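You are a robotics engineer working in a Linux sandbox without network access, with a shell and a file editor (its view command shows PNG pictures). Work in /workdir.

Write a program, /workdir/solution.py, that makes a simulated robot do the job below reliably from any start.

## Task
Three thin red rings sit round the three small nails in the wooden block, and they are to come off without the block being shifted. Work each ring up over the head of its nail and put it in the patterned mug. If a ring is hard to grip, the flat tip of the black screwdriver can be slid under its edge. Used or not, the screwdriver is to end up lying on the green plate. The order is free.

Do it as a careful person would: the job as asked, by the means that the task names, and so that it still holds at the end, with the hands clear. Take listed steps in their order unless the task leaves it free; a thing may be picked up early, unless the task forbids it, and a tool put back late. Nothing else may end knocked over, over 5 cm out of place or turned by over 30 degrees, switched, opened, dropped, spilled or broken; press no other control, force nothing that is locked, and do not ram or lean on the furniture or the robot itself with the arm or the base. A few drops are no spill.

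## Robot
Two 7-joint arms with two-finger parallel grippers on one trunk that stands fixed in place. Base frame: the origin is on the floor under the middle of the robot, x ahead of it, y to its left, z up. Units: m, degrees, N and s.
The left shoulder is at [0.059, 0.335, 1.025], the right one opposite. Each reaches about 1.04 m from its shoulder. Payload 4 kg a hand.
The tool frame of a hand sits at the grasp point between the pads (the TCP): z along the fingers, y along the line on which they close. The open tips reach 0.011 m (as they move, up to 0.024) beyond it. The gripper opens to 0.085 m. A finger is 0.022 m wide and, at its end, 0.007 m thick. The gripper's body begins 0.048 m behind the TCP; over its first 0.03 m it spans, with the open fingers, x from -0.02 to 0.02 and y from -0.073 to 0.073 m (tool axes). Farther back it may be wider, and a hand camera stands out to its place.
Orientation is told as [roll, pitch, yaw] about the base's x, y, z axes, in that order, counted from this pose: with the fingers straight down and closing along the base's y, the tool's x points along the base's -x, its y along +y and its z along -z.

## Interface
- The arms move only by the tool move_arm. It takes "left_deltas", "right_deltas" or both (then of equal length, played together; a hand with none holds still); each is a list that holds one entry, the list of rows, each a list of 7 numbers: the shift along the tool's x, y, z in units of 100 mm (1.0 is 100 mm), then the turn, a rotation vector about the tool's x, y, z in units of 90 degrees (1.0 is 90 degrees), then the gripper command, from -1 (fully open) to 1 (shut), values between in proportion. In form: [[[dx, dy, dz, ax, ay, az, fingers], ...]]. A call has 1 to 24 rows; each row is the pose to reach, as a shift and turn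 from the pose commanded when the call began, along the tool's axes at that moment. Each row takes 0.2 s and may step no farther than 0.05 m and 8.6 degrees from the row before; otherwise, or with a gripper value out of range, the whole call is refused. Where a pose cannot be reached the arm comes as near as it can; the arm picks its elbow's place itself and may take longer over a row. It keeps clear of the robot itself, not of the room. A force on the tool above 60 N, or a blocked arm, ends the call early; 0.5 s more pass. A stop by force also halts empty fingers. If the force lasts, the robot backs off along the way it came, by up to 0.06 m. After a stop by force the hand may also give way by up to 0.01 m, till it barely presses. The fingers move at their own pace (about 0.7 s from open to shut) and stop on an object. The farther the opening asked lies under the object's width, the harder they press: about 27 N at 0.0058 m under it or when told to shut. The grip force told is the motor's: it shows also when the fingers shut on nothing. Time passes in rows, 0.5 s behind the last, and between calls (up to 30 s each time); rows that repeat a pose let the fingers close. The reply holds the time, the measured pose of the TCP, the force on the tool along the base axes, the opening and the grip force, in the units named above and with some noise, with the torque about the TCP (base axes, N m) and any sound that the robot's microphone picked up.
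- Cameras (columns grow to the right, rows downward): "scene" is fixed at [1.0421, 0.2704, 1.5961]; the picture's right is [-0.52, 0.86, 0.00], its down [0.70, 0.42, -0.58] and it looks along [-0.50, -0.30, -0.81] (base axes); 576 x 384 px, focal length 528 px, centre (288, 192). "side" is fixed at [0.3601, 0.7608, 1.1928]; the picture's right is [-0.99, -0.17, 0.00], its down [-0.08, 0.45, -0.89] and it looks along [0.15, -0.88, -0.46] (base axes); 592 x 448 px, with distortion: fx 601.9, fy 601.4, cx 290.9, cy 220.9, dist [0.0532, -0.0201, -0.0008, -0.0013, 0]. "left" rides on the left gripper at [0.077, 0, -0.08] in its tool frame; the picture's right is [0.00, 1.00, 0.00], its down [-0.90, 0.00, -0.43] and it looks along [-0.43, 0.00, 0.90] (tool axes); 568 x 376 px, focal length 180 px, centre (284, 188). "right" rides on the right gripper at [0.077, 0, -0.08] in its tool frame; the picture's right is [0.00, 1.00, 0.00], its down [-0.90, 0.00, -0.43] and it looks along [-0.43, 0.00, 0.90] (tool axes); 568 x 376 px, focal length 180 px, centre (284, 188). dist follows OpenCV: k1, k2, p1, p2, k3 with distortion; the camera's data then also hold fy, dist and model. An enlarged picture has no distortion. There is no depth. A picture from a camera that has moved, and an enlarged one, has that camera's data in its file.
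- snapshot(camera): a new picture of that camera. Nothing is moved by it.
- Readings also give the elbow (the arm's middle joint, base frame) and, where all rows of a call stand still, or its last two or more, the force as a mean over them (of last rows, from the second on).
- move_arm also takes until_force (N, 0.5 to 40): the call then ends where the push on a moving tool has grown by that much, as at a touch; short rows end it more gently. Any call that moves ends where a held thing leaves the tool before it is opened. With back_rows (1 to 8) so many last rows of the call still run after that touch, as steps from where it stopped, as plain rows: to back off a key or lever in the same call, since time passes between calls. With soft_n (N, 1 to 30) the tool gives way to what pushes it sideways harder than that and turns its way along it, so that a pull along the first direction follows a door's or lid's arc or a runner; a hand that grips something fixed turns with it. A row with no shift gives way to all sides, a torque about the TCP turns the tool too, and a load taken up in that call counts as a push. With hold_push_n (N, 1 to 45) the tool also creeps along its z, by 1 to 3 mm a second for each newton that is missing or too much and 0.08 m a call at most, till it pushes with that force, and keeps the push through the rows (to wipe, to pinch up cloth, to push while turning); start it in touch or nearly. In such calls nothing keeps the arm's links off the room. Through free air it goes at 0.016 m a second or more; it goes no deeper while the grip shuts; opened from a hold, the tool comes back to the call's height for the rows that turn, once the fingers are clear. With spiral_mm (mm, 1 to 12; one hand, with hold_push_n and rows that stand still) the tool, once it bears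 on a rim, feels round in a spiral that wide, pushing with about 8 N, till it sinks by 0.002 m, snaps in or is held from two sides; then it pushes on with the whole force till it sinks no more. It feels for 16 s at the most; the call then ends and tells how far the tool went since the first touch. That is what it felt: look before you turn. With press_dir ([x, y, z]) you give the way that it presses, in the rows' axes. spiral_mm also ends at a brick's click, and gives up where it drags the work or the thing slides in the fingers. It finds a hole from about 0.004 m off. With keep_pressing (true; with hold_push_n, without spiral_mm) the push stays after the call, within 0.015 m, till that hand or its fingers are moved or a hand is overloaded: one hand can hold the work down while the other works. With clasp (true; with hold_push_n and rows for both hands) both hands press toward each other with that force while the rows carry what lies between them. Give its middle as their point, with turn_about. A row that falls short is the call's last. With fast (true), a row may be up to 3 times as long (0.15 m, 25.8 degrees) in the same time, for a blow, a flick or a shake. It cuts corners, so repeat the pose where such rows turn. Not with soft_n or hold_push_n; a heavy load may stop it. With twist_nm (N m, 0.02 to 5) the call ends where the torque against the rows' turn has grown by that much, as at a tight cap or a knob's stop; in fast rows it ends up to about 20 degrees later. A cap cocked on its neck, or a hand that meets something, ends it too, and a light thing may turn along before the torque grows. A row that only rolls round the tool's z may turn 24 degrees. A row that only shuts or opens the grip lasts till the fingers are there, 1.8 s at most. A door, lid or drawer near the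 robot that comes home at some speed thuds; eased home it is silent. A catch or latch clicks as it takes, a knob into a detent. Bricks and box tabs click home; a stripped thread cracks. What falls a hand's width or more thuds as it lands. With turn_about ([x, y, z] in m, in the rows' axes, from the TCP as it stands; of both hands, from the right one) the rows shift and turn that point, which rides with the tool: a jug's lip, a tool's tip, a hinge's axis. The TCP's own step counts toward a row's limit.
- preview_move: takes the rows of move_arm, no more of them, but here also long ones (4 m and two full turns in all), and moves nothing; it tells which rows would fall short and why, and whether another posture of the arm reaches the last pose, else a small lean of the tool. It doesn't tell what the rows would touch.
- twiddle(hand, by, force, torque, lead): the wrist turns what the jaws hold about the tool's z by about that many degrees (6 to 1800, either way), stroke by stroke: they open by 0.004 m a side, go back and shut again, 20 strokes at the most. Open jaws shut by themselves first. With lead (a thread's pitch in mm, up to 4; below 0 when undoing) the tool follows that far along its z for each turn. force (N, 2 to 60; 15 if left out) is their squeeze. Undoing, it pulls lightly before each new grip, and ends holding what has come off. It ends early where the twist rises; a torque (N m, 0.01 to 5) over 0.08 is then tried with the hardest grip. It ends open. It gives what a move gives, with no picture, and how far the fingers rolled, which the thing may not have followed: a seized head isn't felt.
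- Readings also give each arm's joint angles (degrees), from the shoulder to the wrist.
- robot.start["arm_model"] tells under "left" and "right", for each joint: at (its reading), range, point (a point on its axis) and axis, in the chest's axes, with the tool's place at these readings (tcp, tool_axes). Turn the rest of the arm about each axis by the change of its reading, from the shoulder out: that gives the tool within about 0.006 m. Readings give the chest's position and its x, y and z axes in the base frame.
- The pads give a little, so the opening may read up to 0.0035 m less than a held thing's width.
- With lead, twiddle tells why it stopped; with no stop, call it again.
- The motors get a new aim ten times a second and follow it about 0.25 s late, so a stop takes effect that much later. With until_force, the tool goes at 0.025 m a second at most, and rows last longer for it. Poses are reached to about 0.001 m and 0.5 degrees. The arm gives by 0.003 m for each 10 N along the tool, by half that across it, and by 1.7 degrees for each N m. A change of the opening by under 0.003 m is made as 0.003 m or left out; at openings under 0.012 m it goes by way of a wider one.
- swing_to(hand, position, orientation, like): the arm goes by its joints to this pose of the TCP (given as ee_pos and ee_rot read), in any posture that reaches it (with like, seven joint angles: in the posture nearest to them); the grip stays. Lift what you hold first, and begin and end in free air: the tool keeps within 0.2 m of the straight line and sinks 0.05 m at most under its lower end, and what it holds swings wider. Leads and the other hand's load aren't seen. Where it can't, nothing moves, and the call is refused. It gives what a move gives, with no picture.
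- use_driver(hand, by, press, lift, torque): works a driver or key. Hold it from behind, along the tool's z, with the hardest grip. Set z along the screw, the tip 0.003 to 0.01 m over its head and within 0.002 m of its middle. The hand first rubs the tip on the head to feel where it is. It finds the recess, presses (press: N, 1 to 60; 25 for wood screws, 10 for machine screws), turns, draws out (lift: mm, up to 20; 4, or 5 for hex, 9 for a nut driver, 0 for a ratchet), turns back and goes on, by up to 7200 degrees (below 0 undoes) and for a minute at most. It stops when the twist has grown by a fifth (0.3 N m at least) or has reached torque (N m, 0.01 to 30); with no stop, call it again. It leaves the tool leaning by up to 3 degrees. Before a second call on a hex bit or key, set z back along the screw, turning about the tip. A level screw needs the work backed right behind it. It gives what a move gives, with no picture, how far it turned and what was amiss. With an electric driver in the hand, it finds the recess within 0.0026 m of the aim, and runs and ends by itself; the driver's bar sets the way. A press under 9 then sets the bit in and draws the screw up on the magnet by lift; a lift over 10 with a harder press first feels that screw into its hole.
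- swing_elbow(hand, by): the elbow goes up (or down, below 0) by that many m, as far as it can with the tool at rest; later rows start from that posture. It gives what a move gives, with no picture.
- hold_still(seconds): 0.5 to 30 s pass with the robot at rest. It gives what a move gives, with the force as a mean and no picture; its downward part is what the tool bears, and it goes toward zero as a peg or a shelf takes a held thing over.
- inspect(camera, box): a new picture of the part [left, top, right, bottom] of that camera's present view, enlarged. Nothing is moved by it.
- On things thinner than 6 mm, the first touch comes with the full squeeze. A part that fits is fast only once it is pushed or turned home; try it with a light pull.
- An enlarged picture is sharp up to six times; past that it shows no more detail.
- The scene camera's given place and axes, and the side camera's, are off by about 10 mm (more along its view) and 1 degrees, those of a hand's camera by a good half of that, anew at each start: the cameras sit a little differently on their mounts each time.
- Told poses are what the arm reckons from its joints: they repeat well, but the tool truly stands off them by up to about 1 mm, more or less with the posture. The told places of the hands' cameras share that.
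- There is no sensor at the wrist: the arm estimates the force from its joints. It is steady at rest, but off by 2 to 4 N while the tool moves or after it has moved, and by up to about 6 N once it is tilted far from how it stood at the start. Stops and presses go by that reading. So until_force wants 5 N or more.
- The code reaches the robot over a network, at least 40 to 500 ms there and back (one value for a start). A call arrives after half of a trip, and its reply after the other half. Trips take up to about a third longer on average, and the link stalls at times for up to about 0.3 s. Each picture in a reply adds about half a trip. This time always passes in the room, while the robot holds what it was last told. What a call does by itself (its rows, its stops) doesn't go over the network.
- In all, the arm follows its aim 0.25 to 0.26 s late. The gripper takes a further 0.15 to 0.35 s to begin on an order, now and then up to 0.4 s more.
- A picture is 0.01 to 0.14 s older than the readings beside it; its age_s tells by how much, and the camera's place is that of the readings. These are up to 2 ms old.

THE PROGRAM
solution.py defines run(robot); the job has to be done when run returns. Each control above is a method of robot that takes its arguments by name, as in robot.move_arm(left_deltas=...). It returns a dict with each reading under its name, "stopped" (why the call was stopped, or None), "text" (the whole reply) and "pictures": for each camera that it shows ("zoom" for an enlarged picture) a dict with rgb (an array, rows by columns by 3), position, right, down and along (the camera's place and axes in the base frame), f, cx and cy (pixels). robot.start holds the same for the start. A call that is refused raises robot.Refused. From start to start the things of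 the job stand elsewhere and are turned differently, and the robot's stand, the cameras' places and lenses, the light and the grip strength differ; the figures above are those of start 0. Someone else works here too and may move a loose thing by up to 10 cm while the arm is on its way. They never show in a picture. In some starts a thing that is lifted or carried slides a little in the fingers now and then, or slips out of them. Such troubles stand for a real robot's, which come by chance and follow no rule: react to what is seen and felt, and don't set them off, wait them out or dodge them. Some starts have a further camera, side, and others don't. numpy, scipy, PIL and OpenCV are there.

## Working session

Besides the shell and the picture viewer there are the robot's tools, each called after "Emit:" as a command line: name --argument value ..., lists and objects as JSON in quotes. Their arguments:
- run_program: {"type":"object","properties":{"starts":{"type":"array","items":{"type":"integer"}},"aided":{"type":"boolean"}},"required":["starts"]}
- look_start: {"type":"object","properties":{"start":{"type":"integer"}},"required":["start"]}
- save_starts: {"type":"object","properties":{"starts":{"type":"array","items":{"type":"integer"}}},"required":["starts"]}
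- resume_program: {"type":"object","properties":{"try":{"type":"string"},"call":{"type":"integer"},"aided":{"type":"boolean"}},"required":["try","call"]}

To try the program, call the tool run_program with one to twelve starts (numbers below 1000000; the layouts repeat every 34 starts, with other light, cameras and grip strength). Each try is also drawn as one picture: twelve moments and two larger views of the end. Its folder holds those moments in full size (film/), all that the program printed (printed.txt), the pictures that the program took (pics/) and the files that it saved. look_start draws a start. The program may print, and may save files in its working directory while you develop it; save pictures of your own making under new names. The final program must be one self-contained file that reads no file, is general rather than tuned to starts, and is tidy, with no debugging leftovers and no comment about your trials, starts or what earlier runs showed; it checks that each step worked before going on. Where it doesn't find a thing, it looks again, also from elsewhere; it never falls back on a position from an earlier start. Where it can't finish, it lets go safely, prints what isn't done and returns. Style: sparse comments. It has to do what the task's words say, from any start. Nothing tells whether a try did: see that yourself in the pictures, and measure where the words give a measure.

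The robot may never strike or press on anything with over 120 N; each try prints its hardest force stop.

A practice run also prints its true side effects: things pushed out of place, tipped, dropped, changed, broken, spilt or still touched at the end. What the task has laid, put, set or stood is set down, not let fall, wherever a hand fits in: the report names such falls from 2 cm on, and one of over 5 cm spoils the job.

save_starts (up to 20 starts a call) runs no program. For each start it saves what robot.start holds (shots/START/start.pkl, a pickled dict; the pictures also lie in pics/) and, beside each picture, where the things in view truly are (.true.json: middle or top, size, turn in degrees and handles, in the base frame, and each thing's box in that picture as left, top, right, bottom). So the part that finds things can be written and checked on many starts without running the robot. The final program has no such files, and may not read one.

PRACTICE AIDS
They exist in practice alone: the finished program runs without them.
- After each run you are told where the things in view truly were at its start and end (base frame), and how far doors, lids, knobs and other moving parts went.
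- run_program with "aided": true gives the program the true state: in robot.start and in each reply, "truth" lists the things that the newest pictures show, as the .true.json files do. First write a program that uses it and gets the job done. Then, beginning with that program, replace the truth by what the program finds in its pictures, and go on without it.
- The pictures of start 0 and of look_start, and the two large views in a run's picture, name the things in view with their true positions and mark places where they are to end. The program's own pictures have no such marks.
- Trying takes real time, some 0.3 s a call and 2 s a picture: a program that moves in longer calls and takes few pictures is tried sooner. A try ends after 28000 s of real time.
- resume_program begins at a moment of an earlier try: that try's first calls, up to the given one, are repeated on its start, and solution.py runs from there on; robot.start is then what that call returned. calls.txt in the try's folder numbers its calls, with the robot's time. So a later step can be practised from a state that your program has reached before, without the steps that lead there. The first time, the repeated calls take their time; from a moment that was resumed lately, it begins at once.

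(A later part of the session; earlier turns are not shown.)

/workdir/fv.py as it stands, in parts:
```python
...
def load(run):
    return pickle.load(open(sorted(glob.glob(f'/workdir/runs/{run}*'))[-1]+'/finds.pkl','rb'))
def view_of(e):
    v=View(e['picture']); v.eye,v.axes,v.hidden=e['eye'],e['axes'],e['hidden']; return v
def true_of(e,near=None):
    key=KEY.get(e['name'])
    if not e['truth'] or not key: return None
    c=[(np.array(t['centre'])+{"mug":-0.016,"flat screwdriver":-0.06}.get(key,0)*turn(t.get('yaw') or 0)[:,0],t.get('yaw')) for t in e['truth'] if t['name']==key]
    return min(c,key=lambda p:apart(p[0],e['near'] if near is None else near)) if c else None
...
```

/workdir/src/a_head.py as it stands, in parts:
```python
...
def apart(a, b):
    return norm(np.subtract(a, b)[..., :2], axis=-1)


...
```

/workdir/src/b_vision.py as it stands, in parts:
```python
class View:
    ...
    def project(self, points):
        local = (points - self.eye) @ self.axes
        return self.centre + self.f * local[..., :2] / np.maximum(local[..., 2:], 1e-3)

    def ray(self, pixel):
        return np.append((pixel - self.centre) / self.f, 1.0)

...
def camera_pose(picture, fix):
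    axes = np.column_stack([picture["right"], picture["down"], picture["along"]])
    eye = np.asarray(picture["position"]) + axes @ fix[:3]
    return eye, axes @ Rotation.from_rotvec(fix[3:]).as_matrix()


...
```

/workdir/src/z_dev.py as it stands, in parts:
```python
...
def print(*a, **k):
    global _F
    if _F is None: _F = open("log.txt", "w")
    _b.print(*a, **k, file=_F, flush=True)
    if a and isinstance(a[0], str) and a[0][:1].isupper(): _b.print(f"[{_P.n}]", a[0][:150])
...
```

```bash
cd /workdir && cat src/e_job.py src/z_dev.py; cat build.sh lg.sh fv.py ev.py; ls
```

```text
class Job:
    def __init__(self, robot):
        self.robot = robot
        self.arms = [Arm(robot, name) for name in ("left", "right")]
        self.arm = None
        self.bench = Bench()
        self.rings = []
        self.delivered = 0
        self.held = None

    def take_stock(self):
        """Rough places of all the things, from the views that the robot has at hand."""
        bench = self.bench
        for shift in ((0, 0, 0), (0, 0, 0), (0.08, -0.12, 0), (-0.16, 0, 0), (0, 0.24, 0)):
            for arm in self.arms:
                if any(shift) and np.isfinite(arm.effort([shifted(arm.pose, shift)])):
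                    arm.move([shifted(arm.pose, shift)])
            views = [arm.look() for arm in self.arms] + [self.scene_view()]
            rows = [row for row in map(find_ring_row, views) if row is not None]
            if rows:
                break
        else:
            raise Setback("the rings on the block were not found")
        bench.set_block(min(rows, key=lambda row: sum(norm(row[1] - other[1]) for other in rows)))
        for kind in (PLATE, MUG, DRIVER):
            near = at_height(bench.spot(BLOCK), bench.table + kind.height)
            bench.places[kind] = Fit(likely_places(kind, views, near)[0])

    def scene_view(self):
        return View(self.robot.snapshot(camera="scene")["pictures"]["scene"])

    def use_arm_for(self, *points):
        """Take the arm that is nearest to these points, with the other one out of its way."""
        usable = [arm for arm in self.arms if arm.fix is not None or self.delivered == 0]
        arm = min(usable, key=lambda arm: max(apart(points, arm.shoulder)))
        if arm is not self.arm:
            self.park(self.arms[arm is self.arms[0]])
            self.arm = arm
        if arm.fix is None:
            self.calibrate()

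    def park(self, arm):
        self.rise(arm)
        p = at_height(arm.shoulder + [0.33, 0, 0], max(self.bench.table + 0.385, arm.pose.p[2]))
        roll = np.clip(arm.roll, -140, 140)
        yaw = arm.twist(arm.pose) + arm.roll_sign * (roll - arm.roll)
        arm.move(arm.transit([Pose(p, facing((yaw, 0, 0)))]))

    def rise(self, arm):
        if arm.pose.p[2] < self.bench.cruise - 0.005:
            arm.move([backed_to(arm.pose, self.bench.cruise)], 0.02)

    def go(self, poses):
        self.arm.move(self.arm.transit(poses), 0.025 if self.arm.holds() else 0.04)

    def calibrate(self):
        """Find how the hand camera really sits, from three views of the three rings."""
        arm, bench = self.arm, self.bench
        if not self.see_ring_row():
            raise Setback("the three rings were not seen from above")
        rings, views = bench.nails() + UP * RING_H / 2, []
        azimuth = heading(rings[1] - arm.shoulder)
        way = -np.sign(arm.roll) * arm.roll_sign
        first = arm.twist(arm.pose) + azimuth + way * (abs(arm.roll) - 135 if abs(arm.roll) > 135 else 0)
        for k in range(3):
            stance = (first + 70 * k * way, *(18 * turn(azimuth + 90 * (k - 1))[:2, 0]))
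            self.go(bench.vantage(arm, rings[1], rings[1, 2] + 0.13, stance))
            views.append(arm.look(rings[1], NAIL_PITCH + 0.05))
        fix = None
        for search in (0.03, 0.005):
            sightings = []
            for view, (index, ring) in product([View(v.picture, fix) for v in views], enumerate(rings)):
                fit = find_ring(view, ring, search)
                if fit and fit.support > 0.6:
                    sightings.append((view, view.project(fit.p), index))
            if len(sightings) < 7:
                raise Setback("too few rings were seen to calibrate the hand camera")
            fix, rings, miss = solve_mount(sightings, rings)
        if miss > 0.0015:
            raise Setback("the views of the rings disagree")
        arm.fix = fix
        bench.set_block(rings)
        self.rings = list(rings)

    def see_ring_row(self):
        for _ in self.outlooks(self.bench.spot(BLOCK)):
            row = find_ring_row(self.arm.look(self.bench.spot(BLOCK), 0.22))
            if row is not None:
                self.bench.set_block(row)
                return True
        return False

    def outlooks(self, point):
        """Move the hand camera high over a point, then over places around it and the block."""
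        bench, arm = self.bench, self.arm
        self.rise(arm)
        around = bench.spot(BLOCK) + 0.17 * spokes(4) @ bench.frame(BLOCK).R.T
        for target in [point] + sorted(around, key=lambda p: apart(p, point)):
            try:
                self.go(bench.vantage(arm, target, bench.table + 0.29))
            except Setback:
                continue
            yield

    def sight(self, kind):
        """Look where a thing was, then as far around as someone may have moved it."""
        for search in (0.02, 0.13):
            near = self.bench.spot(kind)
            fit = kind.find(self.arm.look(near, kind.radius + search + 0.01), near, search)
            if fit:
                self.bench.places[kind] = fit
                return True
        return False

    def locate(self, kind):
        bench = self.bench
        for _ in self.outlooks(bench.spot(kind)):
            if self.sight(kind):
                return
            near = at_height(bench.spot(BLOCK), bench.table + kind.height)
            for p in likely_places(kind, [self.arm.look(), self.scene_view()], near):
                fit = kind.find(self.arm.look(p, kind.radius + 0.05), p, 0.04)
                if fit:
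                    bench.places[kind] = fit
                    return
        raise Setback(f"the {kind.name} was not found")

    def check_block(self):
        known = self.bench.places[BLOCK]
        if self.sight(BLOCK) and apart(known.p, self.bench.spot(BLOCK)) < 0.006:
            self.bench.places[BLOCK] = known

    def close_in(self, plan, look):
        """Hover as `plan` says until what `look` sees from there no longer changes the plan."""
        arm, looked = self.arm, False
        for _ in range(7):
            poses = plan()
            if looked and norm(poses[-2].p - arm.pose.p) < 0.012 and angle_between(poses[-2].R, arm.pose.R) < 12:
                return poses[-2:]
            self.go(poses[:-1])
            self.check_grip()
            looked = look()
        raise Setback("the thing's place did not settle")

    def track(self, kind):
        if self.sight(kind):
            return True
        self.locate(kind)
        return False

    def check_grip(self):
        if self.arm.taken_at is not None and not self.arm.holds():
            raise Setback("what the hand held has slipped out")

    def put_driver_on_plate(self):
        bench = self.bench
        if not (self.arm and self.arm.holds()):
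            self.use_arm_for(bench.spot(DRIVER), bench.spot(PLATE))
            self.locate(DRIVER)
            self.track(PLATE)
            if bench.driver_on_plate():
                return
            self.pick_driver()
        self.lay_driver()
        if not (self.track(DRIVER) | self.track(PLATE) | True and bench.driver_on_plate()):
            raise Setback("the screwdriver does not lie well on the plate")

    def pick_driver(self):
        arm, bench = self.arm, self.bench
        arm.set_fingers(DRIVER_OPEN)

        def look():
            self.check_block()
            return self.track(DRIVER)

        hover, grasp = self.close_in(lambda: bench.driver_plan(arm), look)
        arm.move([hover])
        if arm.move([backed(grasp, 0.008)], 0.005, guard=8):
            raise Setback("the fingers met something on the way to the handle")
        if arm.move([backed(grasp, -0.001)], 0.002, guard=6):
            arm.move([backed(arm.pose, 0.0025)])
        arm.set_fingers(0.0)
        if not 0.026 < arm.width < 0.039:
            raise Setback("the handle is not between the fingers")
        arm.taken_at = arm.pose
        grip, R = bench.frame(DRIVER)
        x = arm.pose.R.T @ R[:, 0] * [1, 0, 1]
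        y = np.array([0, -np.sign(x[0]), 0])
        x /= norm(x)
        self.held = Pose((grip - arm.pose.p) @ arm.pose.R * [1, 0, 1], np.column_stack([x, y, np.cross(x, y)]))
        arm.move([backed(arm.pose, 0.04)], 0.008)
        self.check_grip()

    def lay_driver(self):
        arm, bench = self.arm, self.bench
        hover, ready = self.close_in(lambda: bench.plate_plan(arm, self.held), lambda: self.track(PLATE))
        arm.move([hover])
        if not arm.move([ready], 0.004, guard=6):
            arm.move([shifted(ready, -0.015 * UP)], 0.0015, guard=5)
        self.check_grip()
        axis = arm.pose.R @ self.held.R[:, 0]
        bench.places[DRIVER] = Fit(placed(self.held.p, arm.pose), heading(axis))
        self.let_go(DRIVER_OPEN)
        self.rise(arm)

    def let_go(self, opening):
        self.arm.set_fingers(opening)
        self.arm.taken_at = self.held = None

    def put_ring_in_mug(self):
        bench = self.bench
        if not (self.arm and self.arm.holds()):
            self.use_arm_for(*self.rings or [bench.spot(BLOCK)], bench.spot(MUG))
            if not self.rings:
                self.search_rings()
            self.pick_ring()
        self.drop_ring()

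    def search_rings(self):
        """Look all round for rings that are not in the mug."""
        arm, bench = self.arm, self.bench
        for _ in self.outlooks(at_height(arm.pose.p, bench.table)):
            self.check_block()
            self.sight(MUG)
            view, mouth = arm.look(), bench.spot(MUG)
            for pixel, width in view.red_blobs():
                p = bench.ring_place(view, pixel)
                in_mug = apart(view.onto(pixel, mouth[2]), mouth) < MUG_R
                if not in_mug and 0.4 < width * view.grain(p) / (2 * RING_R) < 1.6:
                    fit = find_ring(arm.look(p, 0.04), p, 0.015)
                    if fit:
                        self.rings.append(fit.p)
            if self.rings:
                return
        raise Setback("no further ring was found")

    def pick_ring(self):
        arm, bench = self.arm, self.bench
        self.rings.sort(key=lambda p: apart(p, bench.spot(MUG)))
        arm.set_fingers(RING_OPEN)

        def look():
            fit = find_ring(arm.look(self.rings[0], 0.035), self.rings[0], 0.015)
            if not fit:
                raise Setback("the ring is not where it was")
            self.rings[0] = fit.p
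            return True

        try:
            hover, ready = self.close_in(lambda: bench.ring_plan(arm, self.rings[0]), look)
        except Setback:
            self.rings = []
            raise
        ring = self.rings[0]
        arm.move([Pose(at_height(ready.p, ready.p[2] + 0.035), ready.R)], 0.02)
        if arm.move([ready], 0.005, guard=8):
            raise Setback("the fingers met something on the way to the ring")
        if not arm.move([shifted(ready, -0.018 * UP)], 0.002, guard=5):
            raise Setback("the fingers found no surface under the ring")
        arm.move([shifted(arm.pose, 0.001 * UP)])
        arm.set_fingers(RING_GRIP)
        if not RING_GRIP + 0.002 < arm.width < 2 * RING_R + 0.003:
            raise Setback("the ring is not between the fingers")
        arm.taken_at = arm.pose
        self.rings.pop(0)
        self.work_over_head(ring)

    def work_over_head(self, ring):
        """Lift the gripped ring, centred on its nail if it is round one."""
        arm, centring = self.arm, np.zeros(3)
        if self.bench.off_block(ring) < RING_H:
            view = arm.look(ring + UP * NAIL_H / 2, 0.03)
            fit = find_ring(view, ring, 0.005)
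            ring = fit.p if fit else ring
            head = find_nail_head(view, ring + UP * (NAIL_H - RING_H / 2), 0.007)
            if head is not None:
                centring = at_height(head - ring, 0.0)
        start = arm.pose
        arm.move([shifted(start, 0.003 * UP), shifted(start, centring + 0.007 * UP)], 0.002)
        if arm.move([shifted(start, centring + 0.034 * UP)], 0.003, guard=6):
            raise Setback("the ring caught on the nail's head")
        self.check_grip()

    def drop_ring(self):
        arm, bench = self.arm, self.bench
        self.rise(arm)
        hover, ready = self.close_in(lambda: bench.mug_plan(arm), lambda: self.track(MUG))
        arm.move([ready], 0.012)
        arm.move([shifted(ready, -0.043 * UP)], 0.003, guard=5)
        self.check_grip()
        if arm.pose.p[2] > ready.p[2] - 0.03:
            raise Setback("the fingers did not get into the mug")
        self.let_go(RING_RELEASE)
        self.delivered += 1
        arm.set_fingers(RING_GRIP)
        arm.move([ready], 0.008)
        self.rise(arm)

    def recover(self):
        """After a setback: free the hand if it holds nothing, and get it clear."""
        arm = self.arm
        if arm is None:
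            return
        if not arm.holds():
            arm.taken_at = None
            if arm.width > arm.opening + 0.0015:
                arm.set_fingers(min(arm.width + 0.008, MAX_OPENING))
            self.rise(arm)

    def persist(self, step, tries):
        for _ in range(tries):
            try:
                try:
                    step()
                    return True
                except Setback as setback:
                    print(f"Setback: {setback}.")
                    self.recover()
            except (Setback, self.robot.Refused) as trouble:
                print(f"Setback: {trouble}.")
        return False


def run(robot):
    job = Job(robot)
    job.take_stock()
    job.persist(job.put_driver_on_plate, 6)
    while job.delivered < 3 and job.persist(job.put_ring_in_mug, 6):
        pass
    job.park(job.arm)


# ---- development hook (not part of the final program) ----
import pickle as _pickle, time as _time, sys as _sys
_LOG = []
import builtins as _b
_F = None
def print(*a, **k):
    global _F
    if _F is None: _F = open("log.txt", "w")
    _b.print(*a, **k, file=_F, flush=True)
    if a and isinstance(a[0], str) and a[0][:1].isupper(): _b.print(f"[{_P.n}]", a[0][:150])
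class _Proxy:
    def __init__(s, robot):
        s._r = robot; s.n = 0; s.truth = None
    def __getattr__(s, k):
        v = getattr(s._r, k)
        if k in ("start", "Refused"): return v
        def call(**kw):
            r = v(**kw); s.n += 1
            if r.get("truth"): s.truth = r["truth"]
            if k == "move_arm":
                n = "left" if "left_deltas" in kw else "right"
                print(f"  [{s.n}] t={r['time']} {n[0]} rows={len(kw[n+'_deltas'][0])} g={kw.get('until_force')} p={r[n+'_ee_pos']} r={r[n+'_ee_rot']} F={r[n+'_wrist_force']} w={r[n+'_grip_width']} f={r[n+'_finger_force']} j7={r[n+'_joint angles'][6]}"
                      + (f" STOP {r['stopped'].replace('the force on the tool changed by as much as was asked', 'touch').split(';')[0]}" if r["stopped"] else "") + (" TEXT " + " ".join(l for l in r["text"].splitlines() if "sound" in l.lower() or "heard" in l.lower()) if "sound" in r["text"].lower() or "heard" in r["text"].lower() else ""))
            elif k == "preview_move":
                if "every row is in" not in r["text"]: print(f"  [{s.n}] preview {r['text'][:500]!r}")
            return r
        return call
def _wrap(name):
    f = globals()[name]
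    def g(view, near, search):
        t = _time.process_time(); out = f(view, near, search)
        tr = ""
        key = {"find_ring": "hose washer", "find_mug": "mug", "find_plate": "plate", "find_driver": "flat screwdriver", "find_block": "blocking with nails"}.get(name)
        true = None
        if _P.truth and key and out is not None:
            c = [np.array(t_["centre"]) + {"mug": -0.016, "flat screwdriver": -0.06}.get(key, 0) * turn(t_.get("yaw") or 0)[:, 0] for t_ in _P.truth if t_["name"] == key]
            if c:
                true = min(c, key=lambda p: apart(p, out.p)); tr = f" ERR {np.round((out.p - true)[:2] * 1000, 1)}"
        o = None if out is None else np.round(out, 4) if name == "find_nail_head" else f"{np.round(out.p, 4)} yaw={out.yaw:.1f} gr={out.growth*1000:.1f} sup={out.support:.2f}"
        if _sys._getframe(1).f_code.co_name != "calibrate" or out is None: print(f"  [{_P.n}] {name} s={search} -> {o}{tr} ({_time.process_time()-t:.1f}s)")
        _LOG.append(dict(n=_P.n, name=name, picture=view.picture, eye=view.eye, axes=view.axes, hidden=view.hidden, near=near, search=search, truth=_P.truth, out=None if out is None else tuple(out)))
        return out
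    globals()[name] = g
    return g
for _n in ("find_ring", "find_nail_head", "find_mug", "find_plate", "find_driver", "find_block"): _wrap(_n)
BLOCK, PLATE, MUG, DRIVER = (k._replace(find=globals()[k.find.__name__]) for k in (BLOCK, PLATE, MUG, DRIVER))
_solve = solve_mount
def solve_mount(s, r):
    out = _solve(s, r); print("  mount", len(s), np.round(out[0][:3] * 1000, 1), np.round(np.degrees(out[0][3:]), 2), "rings", np.round(out[1], 4).tolist(), "miss", round(out[2] * 1000, 2)); return out
def _trace(cls, names):
    for n in names:
        def mk(n, f):
            def g(self, *a, **k):
                t = _time.process_time()
                if cls is Job: print(f"{n} {[getattr(x, 'name', '') for x in a]}")
                out = f(self, *a, **k)
                if cls is Bench: print(f"  {n}: {np.round(out[-1].p, 4)} stance {np.round(stance_of(out[-1].R))} ({_time.process_time()-t:.1f}s)")
                return out
            return g
        setattr(cls, n, mk(n, getattr(cls, n)))
_trace(Job, ["calibrate", "locate", "pick_driver", "lay_driver", "pick_ring", "drop_ring", "search_rings", "park", "recover"])
_trace(Bench, ["vantage", "ring_plan", "mug_plan", "driver_plan", "plate_plan"])
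_run = run
def run(robot):
    global _P
    _P = _Proxy(robot); _P.truth = robot.start.get("truth")
    try:
        _run(_P)
    finally:
        _pickle.dump(_LOG, open("finds.pkl", "wb"))

#!/bin/bash
cd /workdir
cat src/a_head.py src/b_vision.py src/c_arm.py src/d_bench.py src/e_job.py > solution.py
[ "$1" = dev ] && cat src/z_dev.py >> solution.py
python -c "import solution" && wc -l solution.py
#!/bin/bash
# lg.sh run from to : compact log between call numbers
awk -v a=$2 -v b=$3 '{ if (match($0,/^  \[[0-9]+\]/)) n=substr($0,4,RLENGTH-4)+0; if (n>=a && n<=b) print }' /workdir/runs/$1/log.txt | sed 's/ rows=[0-9]*//; s/g=None //; s/ F=\[[^]]*\]//; s/ yaw=-\?0.0//; s/ ([0-9.]*s)$//; s/stopped in row//; s/([a-z]* hand)//' | awk '!(/preview/ && p){print} {p=/preview/}' | cut -c1-${4:-140}
import sys,pickle,glob
exec(open('/workdir/src/a_head.py').read()+open('/workdir/src/b_vision.py').read())
KEY={"find_ring":"hose washer","find_mug":"mug","find_plate":"plate","find_driver":"flat screwdriver","find_block":"blocking with nails"}
def load(run):
    return pickle.load(open(sorted(glob.glob(f'/workdir/runs/{run}*'))[-1]+'/finds.pkl','rb'))
def view_of(e):
    v=View(e['picture']); v.eye,v.axes,v.hidden=e['eye'],e['axes'],e['hidden']; return v
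def true_of(e,near=None):
    key=KEY.get(e['name'])
    if not e['truth'] or not key: return None
    c=[(np.array(t['centre'])+{"mug":-0.016,"flat screwdriver":-0.06}.get(key,0)*turn(t.get('yaw') or 0)[:,0],t.get('yaw')) for t in e['truth'] if t['name']==key]
    return min(c,key=lambda p:apart(p[0],e['near'] if near is None else near)) if c else None
OUT={"find_ring":circle(RING_R),"find_mug":circle(MUG_BORE),"find_plate":circle(PLATE_R,60),"find_driver":handle_outline(),"find_block":block_outline(),"find_nail_head":circle(HEAD_R,12)}
def draw(e,out,label=''):
    v=view_of(e); im=np.ascontiguousarray(e['picture']['rgb'][:,:,::-1])
    im=np.clip(255*(im/255.)**0.75,0,255).astype(np.uint8)
    cs=cv2.findContours(v.hidden,cv2.RETR_LIST,cv2.CHAIN_APPROX_SIMPLE)[0]; cv2.drawContours(im,cs,-1,(255,128,0),1)
    if out is not None:
        p,yaw=(np.array(out),0) if e['name']=='find_nail_head' else (out[0],out[1])
        for u in v.project(OUT[e['name']].points@turn(yaw).T+p): cv2.circle(im,tuple(int(round(a)) for a in u),1,(0,255,0),-1)
    cv2.drawMarker(im,tuple(int(a) for a in np.clip(v.project(e['near']),-1e4,1e4)),(0,255,255),cv2.MARKER_CROSS,8)
    s=min(480/im.shape[1],380/im.shape[0],1); im=cv2.resize(im,None,fx=s,fy=s,interpolation=cv2.INTER_AREA)
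    c=np.zeros((380,480,3),np.uint8); c[:im.shape[0],:im.shape[1]]=im[:380,:480]
    cv2.putText(c,f"{label} {e['n']} {e['name'][5:]} {e['search']}",(3,14),0,0.5,(0,255,255),1); return c
def sheet(ims,name='/workdir/v/fv.png',n=4):
    n=min(n,len(ims))
    while len(ims)%n: ims.append(ims[0]*0)
    cv2.imwrite(name,np.vstack([np.hstack(ims[i:i+n]) for i in range(0,len(ims),n)]))
if __name__=='__main__':
    ims=[]
    for a in sys.argv[1:]:
        if not a.isdigit(): L=load(a); run=a; continue
        ims+=[draw(e,e['out'],run) for e in L if e['n']==int(a)][:2]
    sheet(ims)
# re-run one finder on the logged pictures: ev.py name run-prefix...
from fv import *
import time
name='find_'+sys.argv[1]; ims=[]; rows=[]
for pre in sys.argv[2:]:
  for d in sorted(glob.glob(f'runs/{pre}*')):
    try: L=pickle.load(open(d+'/finds.pkl','rb'))
    except Exception: continue
    for e in L:
        if e['name']!=name: continue
        out=globals()[name](view_of(e),e['near'],e['search']); t=true_of(e,None if out is None or name=='find_nail_head' else out.p)
        lab=d[5:].replace('start','')
        if name=='find_nail_head':
            if out is None: print(lab,e['n'],None); ims.append(draw(e,out,lab))
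            continue
        if t is None: 
            if out is None: ims.append(draw(e,out,lab)); print(lab,e['n'],'None, no truth')
            else: rows.append([0,out.support,out.growth*1000])
            continue
        inside=np.abs(t[0]-e['near'])[:2].max()<e['search']
        if out is None:
            if inside: print(lab,e['n'],e['search'],'MISS'); ims.append(draw(e,out,lab))
        else:
            err=((out.p-t[0])@turn(t[1] if name=='find_driver' else 0))[:2]*1000
            rows.append([norm(err),out.support,out.growth*1000])
            if norm(err)>{'find_plate':9,'find_driver':4,'find_block':6}.get(name,3.2) or name=='find_driver' and abs(wrap(out.yaw-t[1]))>4:
                print(lab,e['n'],e['search'],'ERR',err.round(1),round(wrap(out.yaw-t[1])),np.round(out[2:],4)); ims.append(draw(e,out,lab))
rows=np.array(rows)
if len(rows): print(len(rows),'err/support/growth percentiles 0 5 50 95 100\n',np.percentile(rows,[0,5,50,95,100],axis=0).round(2).T)
if ims: sheet(ims[:12])
build.sh
ev.py
exp
fv.py
lg.sh
mont.py
pics
runs
shots
solution.py
src
start0
summ.py
summ2.py
summ3.py
t1.py
t2.py
t3.py
t4.py
t5.py
t6.py
t7.py
tile.py
v
```

```bash
cd /workdir && ls runs | tr '\n' ' '; echo; ./lg.sh 011_start1 1 110 150
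```

```text
003_start0 006_start0 007_start0 007_start10 008_start0 009_start0 010_start0 010_start9 011_start1 011_start12 011_start17 011_start3 011_start33 011_start4 
  [4] t=4.5 l p=[0.3883, 0.3353, 1.0416] r=[-0.1, 0.0, 25.4] w=0.0852 f=0.0 j7=151.6
calibrate []
  vantage: [0.6215 0.0098 0.9449] stance [0. 0. 0.]
  [6] t=7.8 r p=[0.621, 0.01, 0.9445] r=[-0.1, 0.0, 0.0] w=0.0852 f=0.1 j7=135.7
  vantage: [0.6029 0.028  0.8748] stance [-0.  8. -8.]
  [9] t=10.0 r p=[0.6035, 0.028, 0.8758] r=[-7.9, -7.9, 0.4] w=0.0852 f=0.0 j7=123.4
  vantage: [ 0.5609 -0.0476  0.8748] stance [-60.  16.   8.]
  [12] t=13.4 r p=[0.5605, -0.048, 0.8741] r=[18.0, -1.1, -60.2] w=0.0852 f=0.1 j7=62.0
  vantage: [ 0.5604 -0.0569  0.8748] stance [-140.   -8.   16.]
  [15] t=17.4 r p=[0.5606, -0.0567, 0.8755] r=[-17.4, 3.9, -140.4] w=0.0852 f=0.1 j7=17.0
  mount 9 [-3.7 -2.5 -2.2] [-0.15  0.02 -0.11] rings [[0.5172, 0.0623, 0.7492], [0.573, 0.0066, 0.7492], [0.6289, -0.0489, 0.7492]] miss 0.28
  mount 9 [-3.6 -2.5 -2.2] [-0.16 -0.   -0.12] rings [[0.5172, 0.0623, 0.7492], [0.573, 0.0066, 0.7492], [0.6289, -0.0489, 0.7492]] miss 0.28
locate ['screwdriver']
  vantage: [ 0.358  -0.0532  0.9484] stance [-120.    0.    0.]
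  [18] t=21.1 r p=[0.3583, -0.0535, 0.9476] r=[0.1, 0.4, -120.0] w=0.0852 f=0.1 j7=6.8
  [19] find_driver s=0.02 -> [0.3601 0.0014 0.6742] yaw=333.1 gr=-0.7 sup=0.83 ERR [-5.5  2.2]
  [20] find_plate s=0.02 -> [ 0.7969 -0.2232  0.6804] gr=-1.9 sup=0.57 ERR [-9.1  5.8]
pick_driver []
  [21] t=24.2 r p=[0.3583, -0.0535, 0.9479] r=[-0.1, 0.3, -120.0] w=0.0464 f=0.1 j7=6.9
  driver_plan: [0.3601 0.0014 0.6837] stance [153.   0.   0.]
  [23] t=28.9 r p=[0.3602, 0.0012, 0.8242] r=[0.3, 0.1, 153.3] w=0.0464 f=0.1 j7=-79.0
  [24] find_block s=0.02 -> None
  [25] find_block s=0.13 -> None
  [26] find_driver s=0.02 -> [ 0.3678 -0.0019  0.6742] yaw=332.7 gr=-1.0 sup=0.66 ERR [ 2.3 -1.1]
  driver_plan: [ 0.3678 -0.0019  0.6837] stance [153.   0.   0.]
  [28] t=32.5 r p=[0.3676, -0.0021, 0.8257] r=[-0.2, 0.2, 152.5] w=0.0464 f=0.0 j7=-78.7
  [29] t=37.8 r g=8 p=[0.3675, -0.0018, 0.7113] r=[0.2, -0.2, 152.6] w=0.0464 f=0.0 j7=-78.8
  [30] t=39.4 r g=8 p=[0.3677, -0.0018, 0.6922] r=[-0.3, 0.0, 152.6] w=0.0464 f=0.1 j7=-78.9
  [31] t=41.1 r g=6 p=[0.3677, -0.0014, 0.6831] r=[0.4, 0.3, 152.6] w=0.0464 f=0.0 j7=-79.2
  [32] t=42.9 r p=[0.3676, -0.0015, 0.6832] r=[0.4, 0.3, 152.6] w=0.0332 f=35.9 j7=-79.2
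  [33] t=44.8 r p=[0.3677, -0.0015, 0.7226] r=[0.4, 0.2, 152.6] w=0.0332 f=35.8 j7=-78.6
lay_driver []
  plate_plan: [ 0.7502 -0.2107  0.7104] stance [165.   0.  -0.]
  [35] t=50.5 r p=[0.7509, -0.209, 0.7268] r=[0.0, 0.3, 165.1] w=0.0332 f=36.0 j7=-28.9
  [36] find_plate s=0.02 -> [ 0.8083 -0.2295  0.6804] gr=-5.5 sup=0.53 ERR [ 2.3 -0.5]
  plate_plan: [ 0.7599 -0.2295  0.7104] stance [180.   0.   0.]
  [38] t=53.2 r p=[0.7604, -0.2295, 0.7287] r=[-0.3, 0.6, -179.8] w=0.0332 f=35.5 j7=-12.3
  [39] find_plate s=0.02 -> [ 0.8084 -0.2295  0.6804] gr=-5.5 sup=0.60 ERR [ 2.4 -0.5]
  plate_plan: [ 0.76   -0.2295  0.7104] stance [180.   0.   0.]
  [41] t=55.2 r p=[0.7602, -0.2293, 0.729] r=[0.0, 0.1, -179.9] w=0.0332 f=35.6 j7=-12.3
  [42] t=56.9 r g=6 p=[0.7595, -0.23, 0.7095] r=[0.0, 0.0, -179.9] w=0.0332 f=36.1 j7=-12.3
  [43] t=59.6 r g=5 p=[0.7608, -0.2297, 0.6962] r=[0.0, 0.6, 179.6] w=0.0332 f=35.9 j7=-13.0
  [44] t=61.6 r p=[0.7607, -0.2298, 0.6961] r=[0.0, 0.6, 179.6] w=0.046 f=0.0 j7=-13.0
  [45] t=63.8 r p=[0.7593, -0.2293, 0.8249] r=[0.0, 0.6, 179.6] w=0.046 f=0.0 j7=-12.1
  [46] find_driver s=0.02 -> None
  [47] find_driver s=0.13 -> None
locate ['screwdriver']
  [48] preview 'right hand would fall short: row 5 (row 5: joint 4 at its end (1 is at the shoulder); short by 0.013 m and 0.0 degrees; another postur
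  vantage: [ 0.4875 -0.1427  0.9484] stance [-40.   0.   0.]
  [84] t=78.1 r p=[0.7579, -0.2298, 0.9385] r=[-0.1, 0.9, 179.6] w=0.046 f=0.0 j7=-8.7
  vantage: [0.6507 0.0535 0.9484] stance [-160.    0.   16.]
  [86] t=81.3 r p=[0.6492, 0.0531, 0.9471] r=[-14.8, 5.2, -160.6] w=0.046 f=0.0 j7=-8.3
  [87] find_driver s=0.02 -> None
  [88] find_driver s=0.13 -> None
  [91] find_driver s=0.04 -> None
  [92] find_driver s=0.04 -> None
  [93] find_driver s=0.04 -> None
  vantage: [0.4587 0.059  0.9484] stance [-120.   -8.    8.]
  [95] t=92.9 r p=[0.4589, 0.0586, 0.9492] r=[-10.8, 3.2, -120.1] w=0.046 f=0.0 j7=17.0
  [96] find_driver s=0.02 -> None
  [97] find_driver s=0.13 -> None
  [100] find_driver s=0.04 -> None
  [101] find_driver s=0.04 -> None
  [102] find_driver s=0.04 -> None
Setback: the screwdriver was not found.
recover []
locate ['screwdriver']
  vantage: [ 0.719  -0.2451  0.9484] stance [-160.    0.    0.]
  [104] t=104.8 r p=[0.7183, -0.2454, 0.9464] r=[-0.5, -0.1, -160.0] w=0.046 f=0.1 j7=11.9
  [105] find_driver s=0.02 -> None
  [106] find_driver s=0.13 -> None
  [109] find_driver s=0.04 -> None
  [110] find_driver s=0.04 -> None
```

View /workdir/start0/pics/000_scene.png

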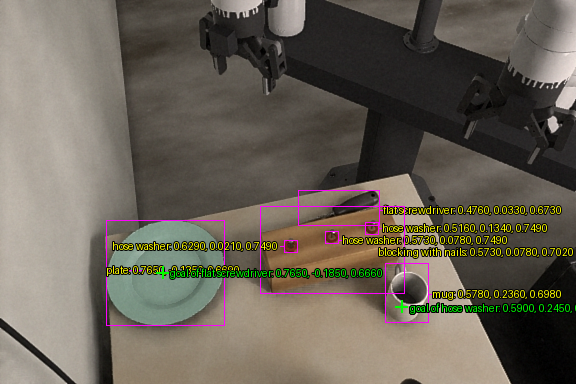

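```bash
cd /workdir && ls runs/011_start1 && sed -i 's/sorted(glob.glob(f.\/workdir\/runs\/{run}\*.))\[-1\]/f"\/workdir\/runs\/{run}"/' fv.py && grep -n "def load" -A1 fv.py && cat > t8.py <<'E'
from fv import *
for run in ['009_start0','011_start1','011_start3','011_start4','011_start12','011_start17','011_start33']:
    L=load(run); S={}
    for e in L:
        if e['name']=='find_ring' and e['out'] is not None and e['truth'] and e['out'][3]>0.6:
            t=true_of(e,e['out'][0])
            if t is None or apart(t[0],e['out'][0])>0.012 or abs(t[0][2]-0.749)>0.002: continue
            v=view_of(e); S[(e['n'],tuple(t[0].round(2)),e['picture']['position'][0])]=(v,v.project(e['out'][0]),t[0])
    S=list(S.values())
    def res(x,mode):
        out=[]
        for v,px,t in S:
            eye,axes=camera_pose(v.picture,x[:6]); l=(t-eye)@axes
            r=v.ray(px); r[:2]/=1+x[6]*mode
            out.append((l-r*l[2])[:2])
        return np.concatenate(out+[x*1e-3])
    d=[norm(t-v.eye) for v,_,t in S]
    print(run,len(S),'dist',np.round([min(d),max(d)],3), 'f told',round(L[0]['picture']['f'],1))
    for mode in (0,1):
        r=least_squares(res,np.zeros(7),args=(mode,),x_scale=0.01)
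        print('   ',mode,(r.x[:3]*1000).round(1),np.degrees(r.x[3:6]).round(2),round(r.x[6],4),'rms',round(np.sqrt(np.mean(r.fun[:-7]**2))*1000,2))
E
python t8.py
```

```text
calls.txt
film
film.png
finds.pkl
log.txt
pics
printed.txt
solution.py
4:def load(run):
5-    return pickle.load(open(f"/workdir/runs/{run}"+'/finds.pkl','rb'))
009_start0 23 dist [0.125 0.254] f told 321.6
    0 [2.  1.3 0.9] [-0.15 -0.04  0.15] 0.0 rms 1.06
    1 [1.8 1.2 4.7] [-0.19  0.04  0.14] -0.0222 rms 1.05
011_start1 23 dist [0.126 0.256] f told 311.3
    0 [ 7.4 -1.6 -0.9] [-0.33 -1.53 -0.49] 0.0 rms 3.38
    1 [  9.7  -2.1 -20.4] [-0.32 -2.04 -0.4 ] 0.1064 rms 3.31
011_start3 9 dist [0.195 0.252] f told 309.8
    0 [-4.5 -2.  -7.1] [-0.62  0.05  0.21] 0.0 rms 0.45
    1 [-4.  -2.2 -9.5] [-0.65 -0.08  0.19] 0.0136 rms 0.44
011_start4 9 dist [0.215 0.259] f told 297.6
    0 [1.8 4.2 7.8] [ 0.48 -0.21 -0.08] 0.0 rms 0.26
    1 [1.9 4.1 7.4] [ 0.46 -0.24 -0.09] 0.0022 rms 0.26
011_start12 9 dist [0.178 0.247] f told 312.7
    0 [ -4.5   2.7 -12.5] [0.22 0.76 0.46] 0.0 rms 0.57
    1 [-3.9  1.3 -7.2] [-0.18  0.64  0.41] -0.0312 rms 0.48
011_start17 24 dist [0.13 0.27] f told 309.8
    0 [-1.9  1.4  1.5] [0.89 1.28 0.35] 0.0 rms 1.32
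    1 [-1.7  1.1 -4.5] [0.82 1.17 0.38] 0.0309 rms 1.31
011_start33 23 dist [0.131 0.261] f told 307.0
    0 [-0.  -3.2 -1.5] [-0.93  0.18 -0.08] 0.0 rms 1.62
    1 [-0.1 -3.1 -0.4] [-0.92  0.21 -0.09] -0.0058 rms 1.62
```

```bash
cd /workdir && ./lg.sh 011_start3 18 130 150 | grep -v find_ | head -60; cat runs/010_start0/printed.txt | cut -c1-200 | head -40
```

```text
  [18] t=22.6 r p=[0.4189, -0.0606, 0.9479] r=[0.2, 0.0, -119.9] w=0.0852 f=0.0 j7=13.8
pick_driver []
  [21] t=26.4 r p=[0.4191, -0.0604, 0.9477] r=[0.1, -0.1, -119.9] w=0.0459 f=0.1 j7=13.8
  driver_plan: [ 0.4491 -0.0159  0.6876] stance [-45.   6.   6.]
  [23] t=30.9 r p=[0.4327, -0.0312, 0.8249] r=[9.1, 0.0, -44.7] w=0.0465 f=0.1 j7=68.3
  driver_plan: [ 0.4495 -0.017   0.6876] stance [-47.   7.   6.]
  [27] t=34.1 r p=[0.4344, -0.032, 0.8248] r=[9.2, -0.1, -47.2] w=0.0459 f=0.1 j7=66.0
  [28] t=39.5 r g=8 p=[0.446, -0.0194, 0.7146] r=[8.9, 0.2, -47.4] w=0.0459 f=0.1 j7=58.7
  [29] t=41.1 r g=8 p=[0.4488, -0.0182, 0.696] r=[8.9, 0.2, -47.4] w=0.0465 f=0.1 j7=57.8
  [30] t=43.0 r g=6 p=[0.4492, -0.0169, 0.6863] r=[9.1, -0.2, -47.5] w=0.0459 f=0.1 j7=56.6
  [31] t=44.8 r p=[0.4489, -0.0171, 0.6863] r=[9.1, -0.3, -47.5] w=0.0339 f=29.4 j7=56.5
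  [32] t=46.8 r p=[0.4439, -0.0213, 0.7258] r=[9.1, -0.2, -47.5] w=0.0339 f=28.6 j7=58.5
lay_driver []
  plate_plan: [ 0.7074 -0.146   0.7138] stance [-45.   0.  -0.]
  [34] t=51.8 r p=[0.7075, -0.1462, 0.7319] r=[0.0, -0.3, -45.2] w=0.0339 f=29.0 j7=103.9
locate ['plate']
  [37] t=54.6 r p=[0.707, -0.1458, 0.8246] r=[0.0, -0.3, -45.2] w=0.0339 f=28.4 j7=105.6
  vantage: [ 0.7071 -0.209   0.9479] stance [-140.    0.    0.]
  [39] t=60.0 r p=[0.7069, -0.2089, 0.9474] r=[-0.1, 0.0, -140.0] w=0.0339 f=28.4 j7=22.7
  plate_plan: [ 0.739  -0.1398  0.7138] stance [-75.   0.  -0.]
  [42] t=66.0 r p=[0.7396, -0.1404, 0.7315] r=[0.2, -0.4, -74.9] w=0.0339 f=28.9 j7=80.2
locate ['plate']
  [45] t=69.0 r p=[0.7392, -0.1395, 0.8247] r=[-0.1, -0.5, -75.0] w=0.0339 f=28.5 j7=81.4
  [46] preview 'right hand would fall short: row 5 (row 5: joint 4 at its end (1 is at the shoulder); short by 0.013 m and 0.0 degrees; another postur
  vantage: [ 0.679  -0.1576  0.9479] stance [140.   8.   0.]
  [58] t=75.3 r p=[0.7374, -0.1409, 0.9359] r=[0.4, -0.2, -75.0] w=0.0339 f=28.8 j7=88.9
  vantage: [ 0.6663 -0.1216  0.9479] stance [-80.   0.   0.]
  [60] t=77.6 r p=[0.6658, -0.1219, 0.9476] r=[0.1, -0.3, -79.9] w=0.0339 f=28.8 j7=74.0
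  plate_plan: [ 0.7352 -0.1376  0.7138] stance [-75.   0.  -0.]
  [63] t=82.5 r p=[0.735, -0.1371, 0.731] r=[-0.2, -0.3, -75.1] w=0.0333 f=29.0 j7=82.8
locate ['plate']
  [66] t=85.2 r p=[0.7349, -0.1362, 0.8262] r=[-0.2, -0.2, -75.2] w=0.0333 f=29.0 j7=83.8
  vantage: [ 0.7132 -0.2132  0.9479] stance [-140.    0.    0.]
  [68] t=90.6 r p=[0.7134, -0.2137, 0.9474] r=[0.1, 0.4, -139.9] w=0.0321 f=28.8 j7=23.2
  plate_plan: [ 0.739  -0.1401  0.7138] stance [-75.   0.  -0.]
  [71] t=96.8 r p=[0.7382, -0.1396, 0.7306] r=[-0.3, -0.4, -74.9] w=0.0321 f=28.5 j7=79.7
locate ['plate']
  [74] t=99.6 r p=[0.7378, -0.1393, 0.8256] r=[-0.3, -0.3, -75.1] w=0.0321 f=29.2 j7=81.4
  [75] preview 'right hand would fall short: row 5 (row 5: joint 4 at its end (1 is at the shoulder); short by 0.013 m and 0.0 degrees; another postur
  vantage: [ 0.679  -0.1578  0.9479] stance [140.   8.   0.]
  [87] t=105.6 r p=[0.7363, -0.1409, 0.9356] r=[0.2, -0.2, -75.1] w=0.0321 f=28.8 j7=88.6
  vantage: [ 0.6663 -0.1216  0.9479] stance [-80.   0.   0.]
  [89] t=108.2 r p=[0.6661, -0.1211, 0.9478] r=[0.0, 0.0, -80.0] w=0.0321 f=28.4 j7=72.8
  plate_plan: [ 0.7353 -0.1377  0.7138] stance [-75.   0.  -0.]
  [92] t=113.1 r p=[0.7355, -0.1379, 0.7314] r=[0.0, -0.1, -75.0] w=0.0321 f=28.7 j7=81.9
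locate ['plate']
  [95] t=115.9 r p=[0.7349, -0.137, 0.8253] r=[0.0, -0.5, -75.1] w=0.0321 f=28.5 j7=82.9
  vantage: [ 0.7134 -0.2133  0.9479] stance [-140.    0.    0.]
  [97] t=121.1 r p=[0.7136, -0.2142, 0.9478] r=[-0.1, -0.2, -139.7] w=0.0321 f=28.9 j7=25.8
  plate_plan: [ 0.7392 -0.14    0.7138] stance [-75.   0.  -0.]
  [100] t=127.3 r p=[0.7404, -0.1396, 0.731] r=[0.0, -0.2, -75.2] w=0.0321 f=29.2 j7=81.7
locate ['plate']
  [103] t=130.1 r p=[0.7397, -0.138, 0.8249] r=[0.0, -0.1, -75.2] w=0.0321 f=28.9 j7=82.9
  [104] preview 'right hand would fall short: row 5 (row 5: joint 4 at its end (1 is at the shoulder); short by 0.013 m and 0.0 degrees; another postu
  vantage: [ 0.6792 -0.1577  0.9479] stance [140.   8.   0.]
  [116] t=136.2 r p=[0.7381, -0.1395, 0.9348] r=[0.6, -0.2, -75.3] w=0.0321 f=29.2 j7=88.3
  vantage: [ 0.6663 -0.1216  0.9479] stance [-80.   0.   0.]
  [118] t=139.0 r p=[0.6654, -0.1222, 0.9491] r=[-0.1, 0.2, -79.9] w=0.0321 f=28.8 j7=79.4
  plate_plan: [ 0.7351 -0.1376  0.7138] stance [-75.   0.  -0.]
  [121] t=143.7 r p=[0.7361, -0.1376, 0.731] r=[0.0, -0.7, -74.8] w=0.0321 f=29.4 j7=86.8
0 0 0.0125 25.3 [0.4274 0.0675 0.6846] [(0.0338, 26.6), (0.0338, None), (0.0338, None), (0.0338, None), (0.0338, None), (0.0338, None)] 
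    [0.476, 0.033, 0.673] -37.0 [0.474, 0.031, 0.703] 0 [0.687, 0.719] [0.475, 0.031, 0.703] 0 [0.687, 0.719]
1 -0.007 0.0125 47.4 [0.4222 0.0726 0.6851] [(0.0346, 27.0), (0.0338, None), (0.0338, None), (0.0338, None), (0.0338, None), (0.0338, None)] 
    [0.476, 0.034, 0.673] -36.0 [0.474, 0.032, 0.704] 1 [0.688, 0.72] [0.475, 0.031, 0.703] 1 [0.687, 0.719]
2 0.007 0.0125 69.1 [0.432  0.0644 0.6851] [(0.0338, 26.8), (0.0338, None), (0.0338, None), (0.0338, None), (0.0338, None), (0.0338, None)] 
    [0.476, 0.034, 0.673] -36.0 [0.475, 0.032, 0.703] 0 [0.687, 0.718] [0.475, 0.032, 0.703] 0 [0.687, 0.719]
3 -0.014 0.0125 91.1 [0.4142 0.0755 0.6851] [(0.0338, 26.5), (0.0338, None), (0.0338, None), (0.0338, None), (0.0338, None), (0.0338, None)] 
    [0.476, 0.034, 0.673] -35.0 [0.475, 0.032, 0.703] 2 [0.687, 0.719] [0.474, 0.032, 0.703] 2 [0.687, 0.719]
4 0.014 0.0125 112.0 [0.4364 0.0594 0.6847] [(0.0335, 26.8), (0.0, 'stopped in row 4 (right hand): the held thing left the tool; the commanded pose is now the measured one'), (0.0, None), (0.0, None),
    [0.476, 0.035, 0.673] -34.0 [0.475, 0.035, 0.673] 0 [0.658, 0.689] [0.475, 0.035, 0.673] 0 [0.658, 0.689]
5 0 0.005 133.8 [0.4208 0.061  0.6926] [(0.0328, 26.5), (0.0328, None), (0.0328, None), (0.0328, None), (0.032, None), (0.032, None)] 
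    [0.471, 0.03, 0.673] -34.0 [0.47, 0.027, 0.703] 22 [0.682, 0.724] [0.47, 0.027, 0.696] 19 [0.666, 0.726]
6 -0.007 0.0125 155.8 [0.413  0.0649 0.684 ] [(0.0328, 26.9), (0.0328, None), (0.0328, None), (0.0328, None), (0.0328, None), (0.0328, None)] 
    [0.469, 0.029, 0.673] -34.0 [0.467, 0.026, 0.703] 21 [0.683, 0.724] [0.468, 0.025, 0.702] 21 [0.681, 0.723]
7 0 0.0125 175.1 [0.4191 0.0605 0.6845] [(0.0328, 26.9), (0.0328, None), (0.0, 'STOP'), (0.0, None), (0.0, None), (0.0, None)] 
    [0.469, 0.028, 0.673] -34.0 [0.464, 0.028, 0.673] 0 [0.658, 0.689] [0.464, 0.028, 0.673] 0 [0.658, 0.689]
```

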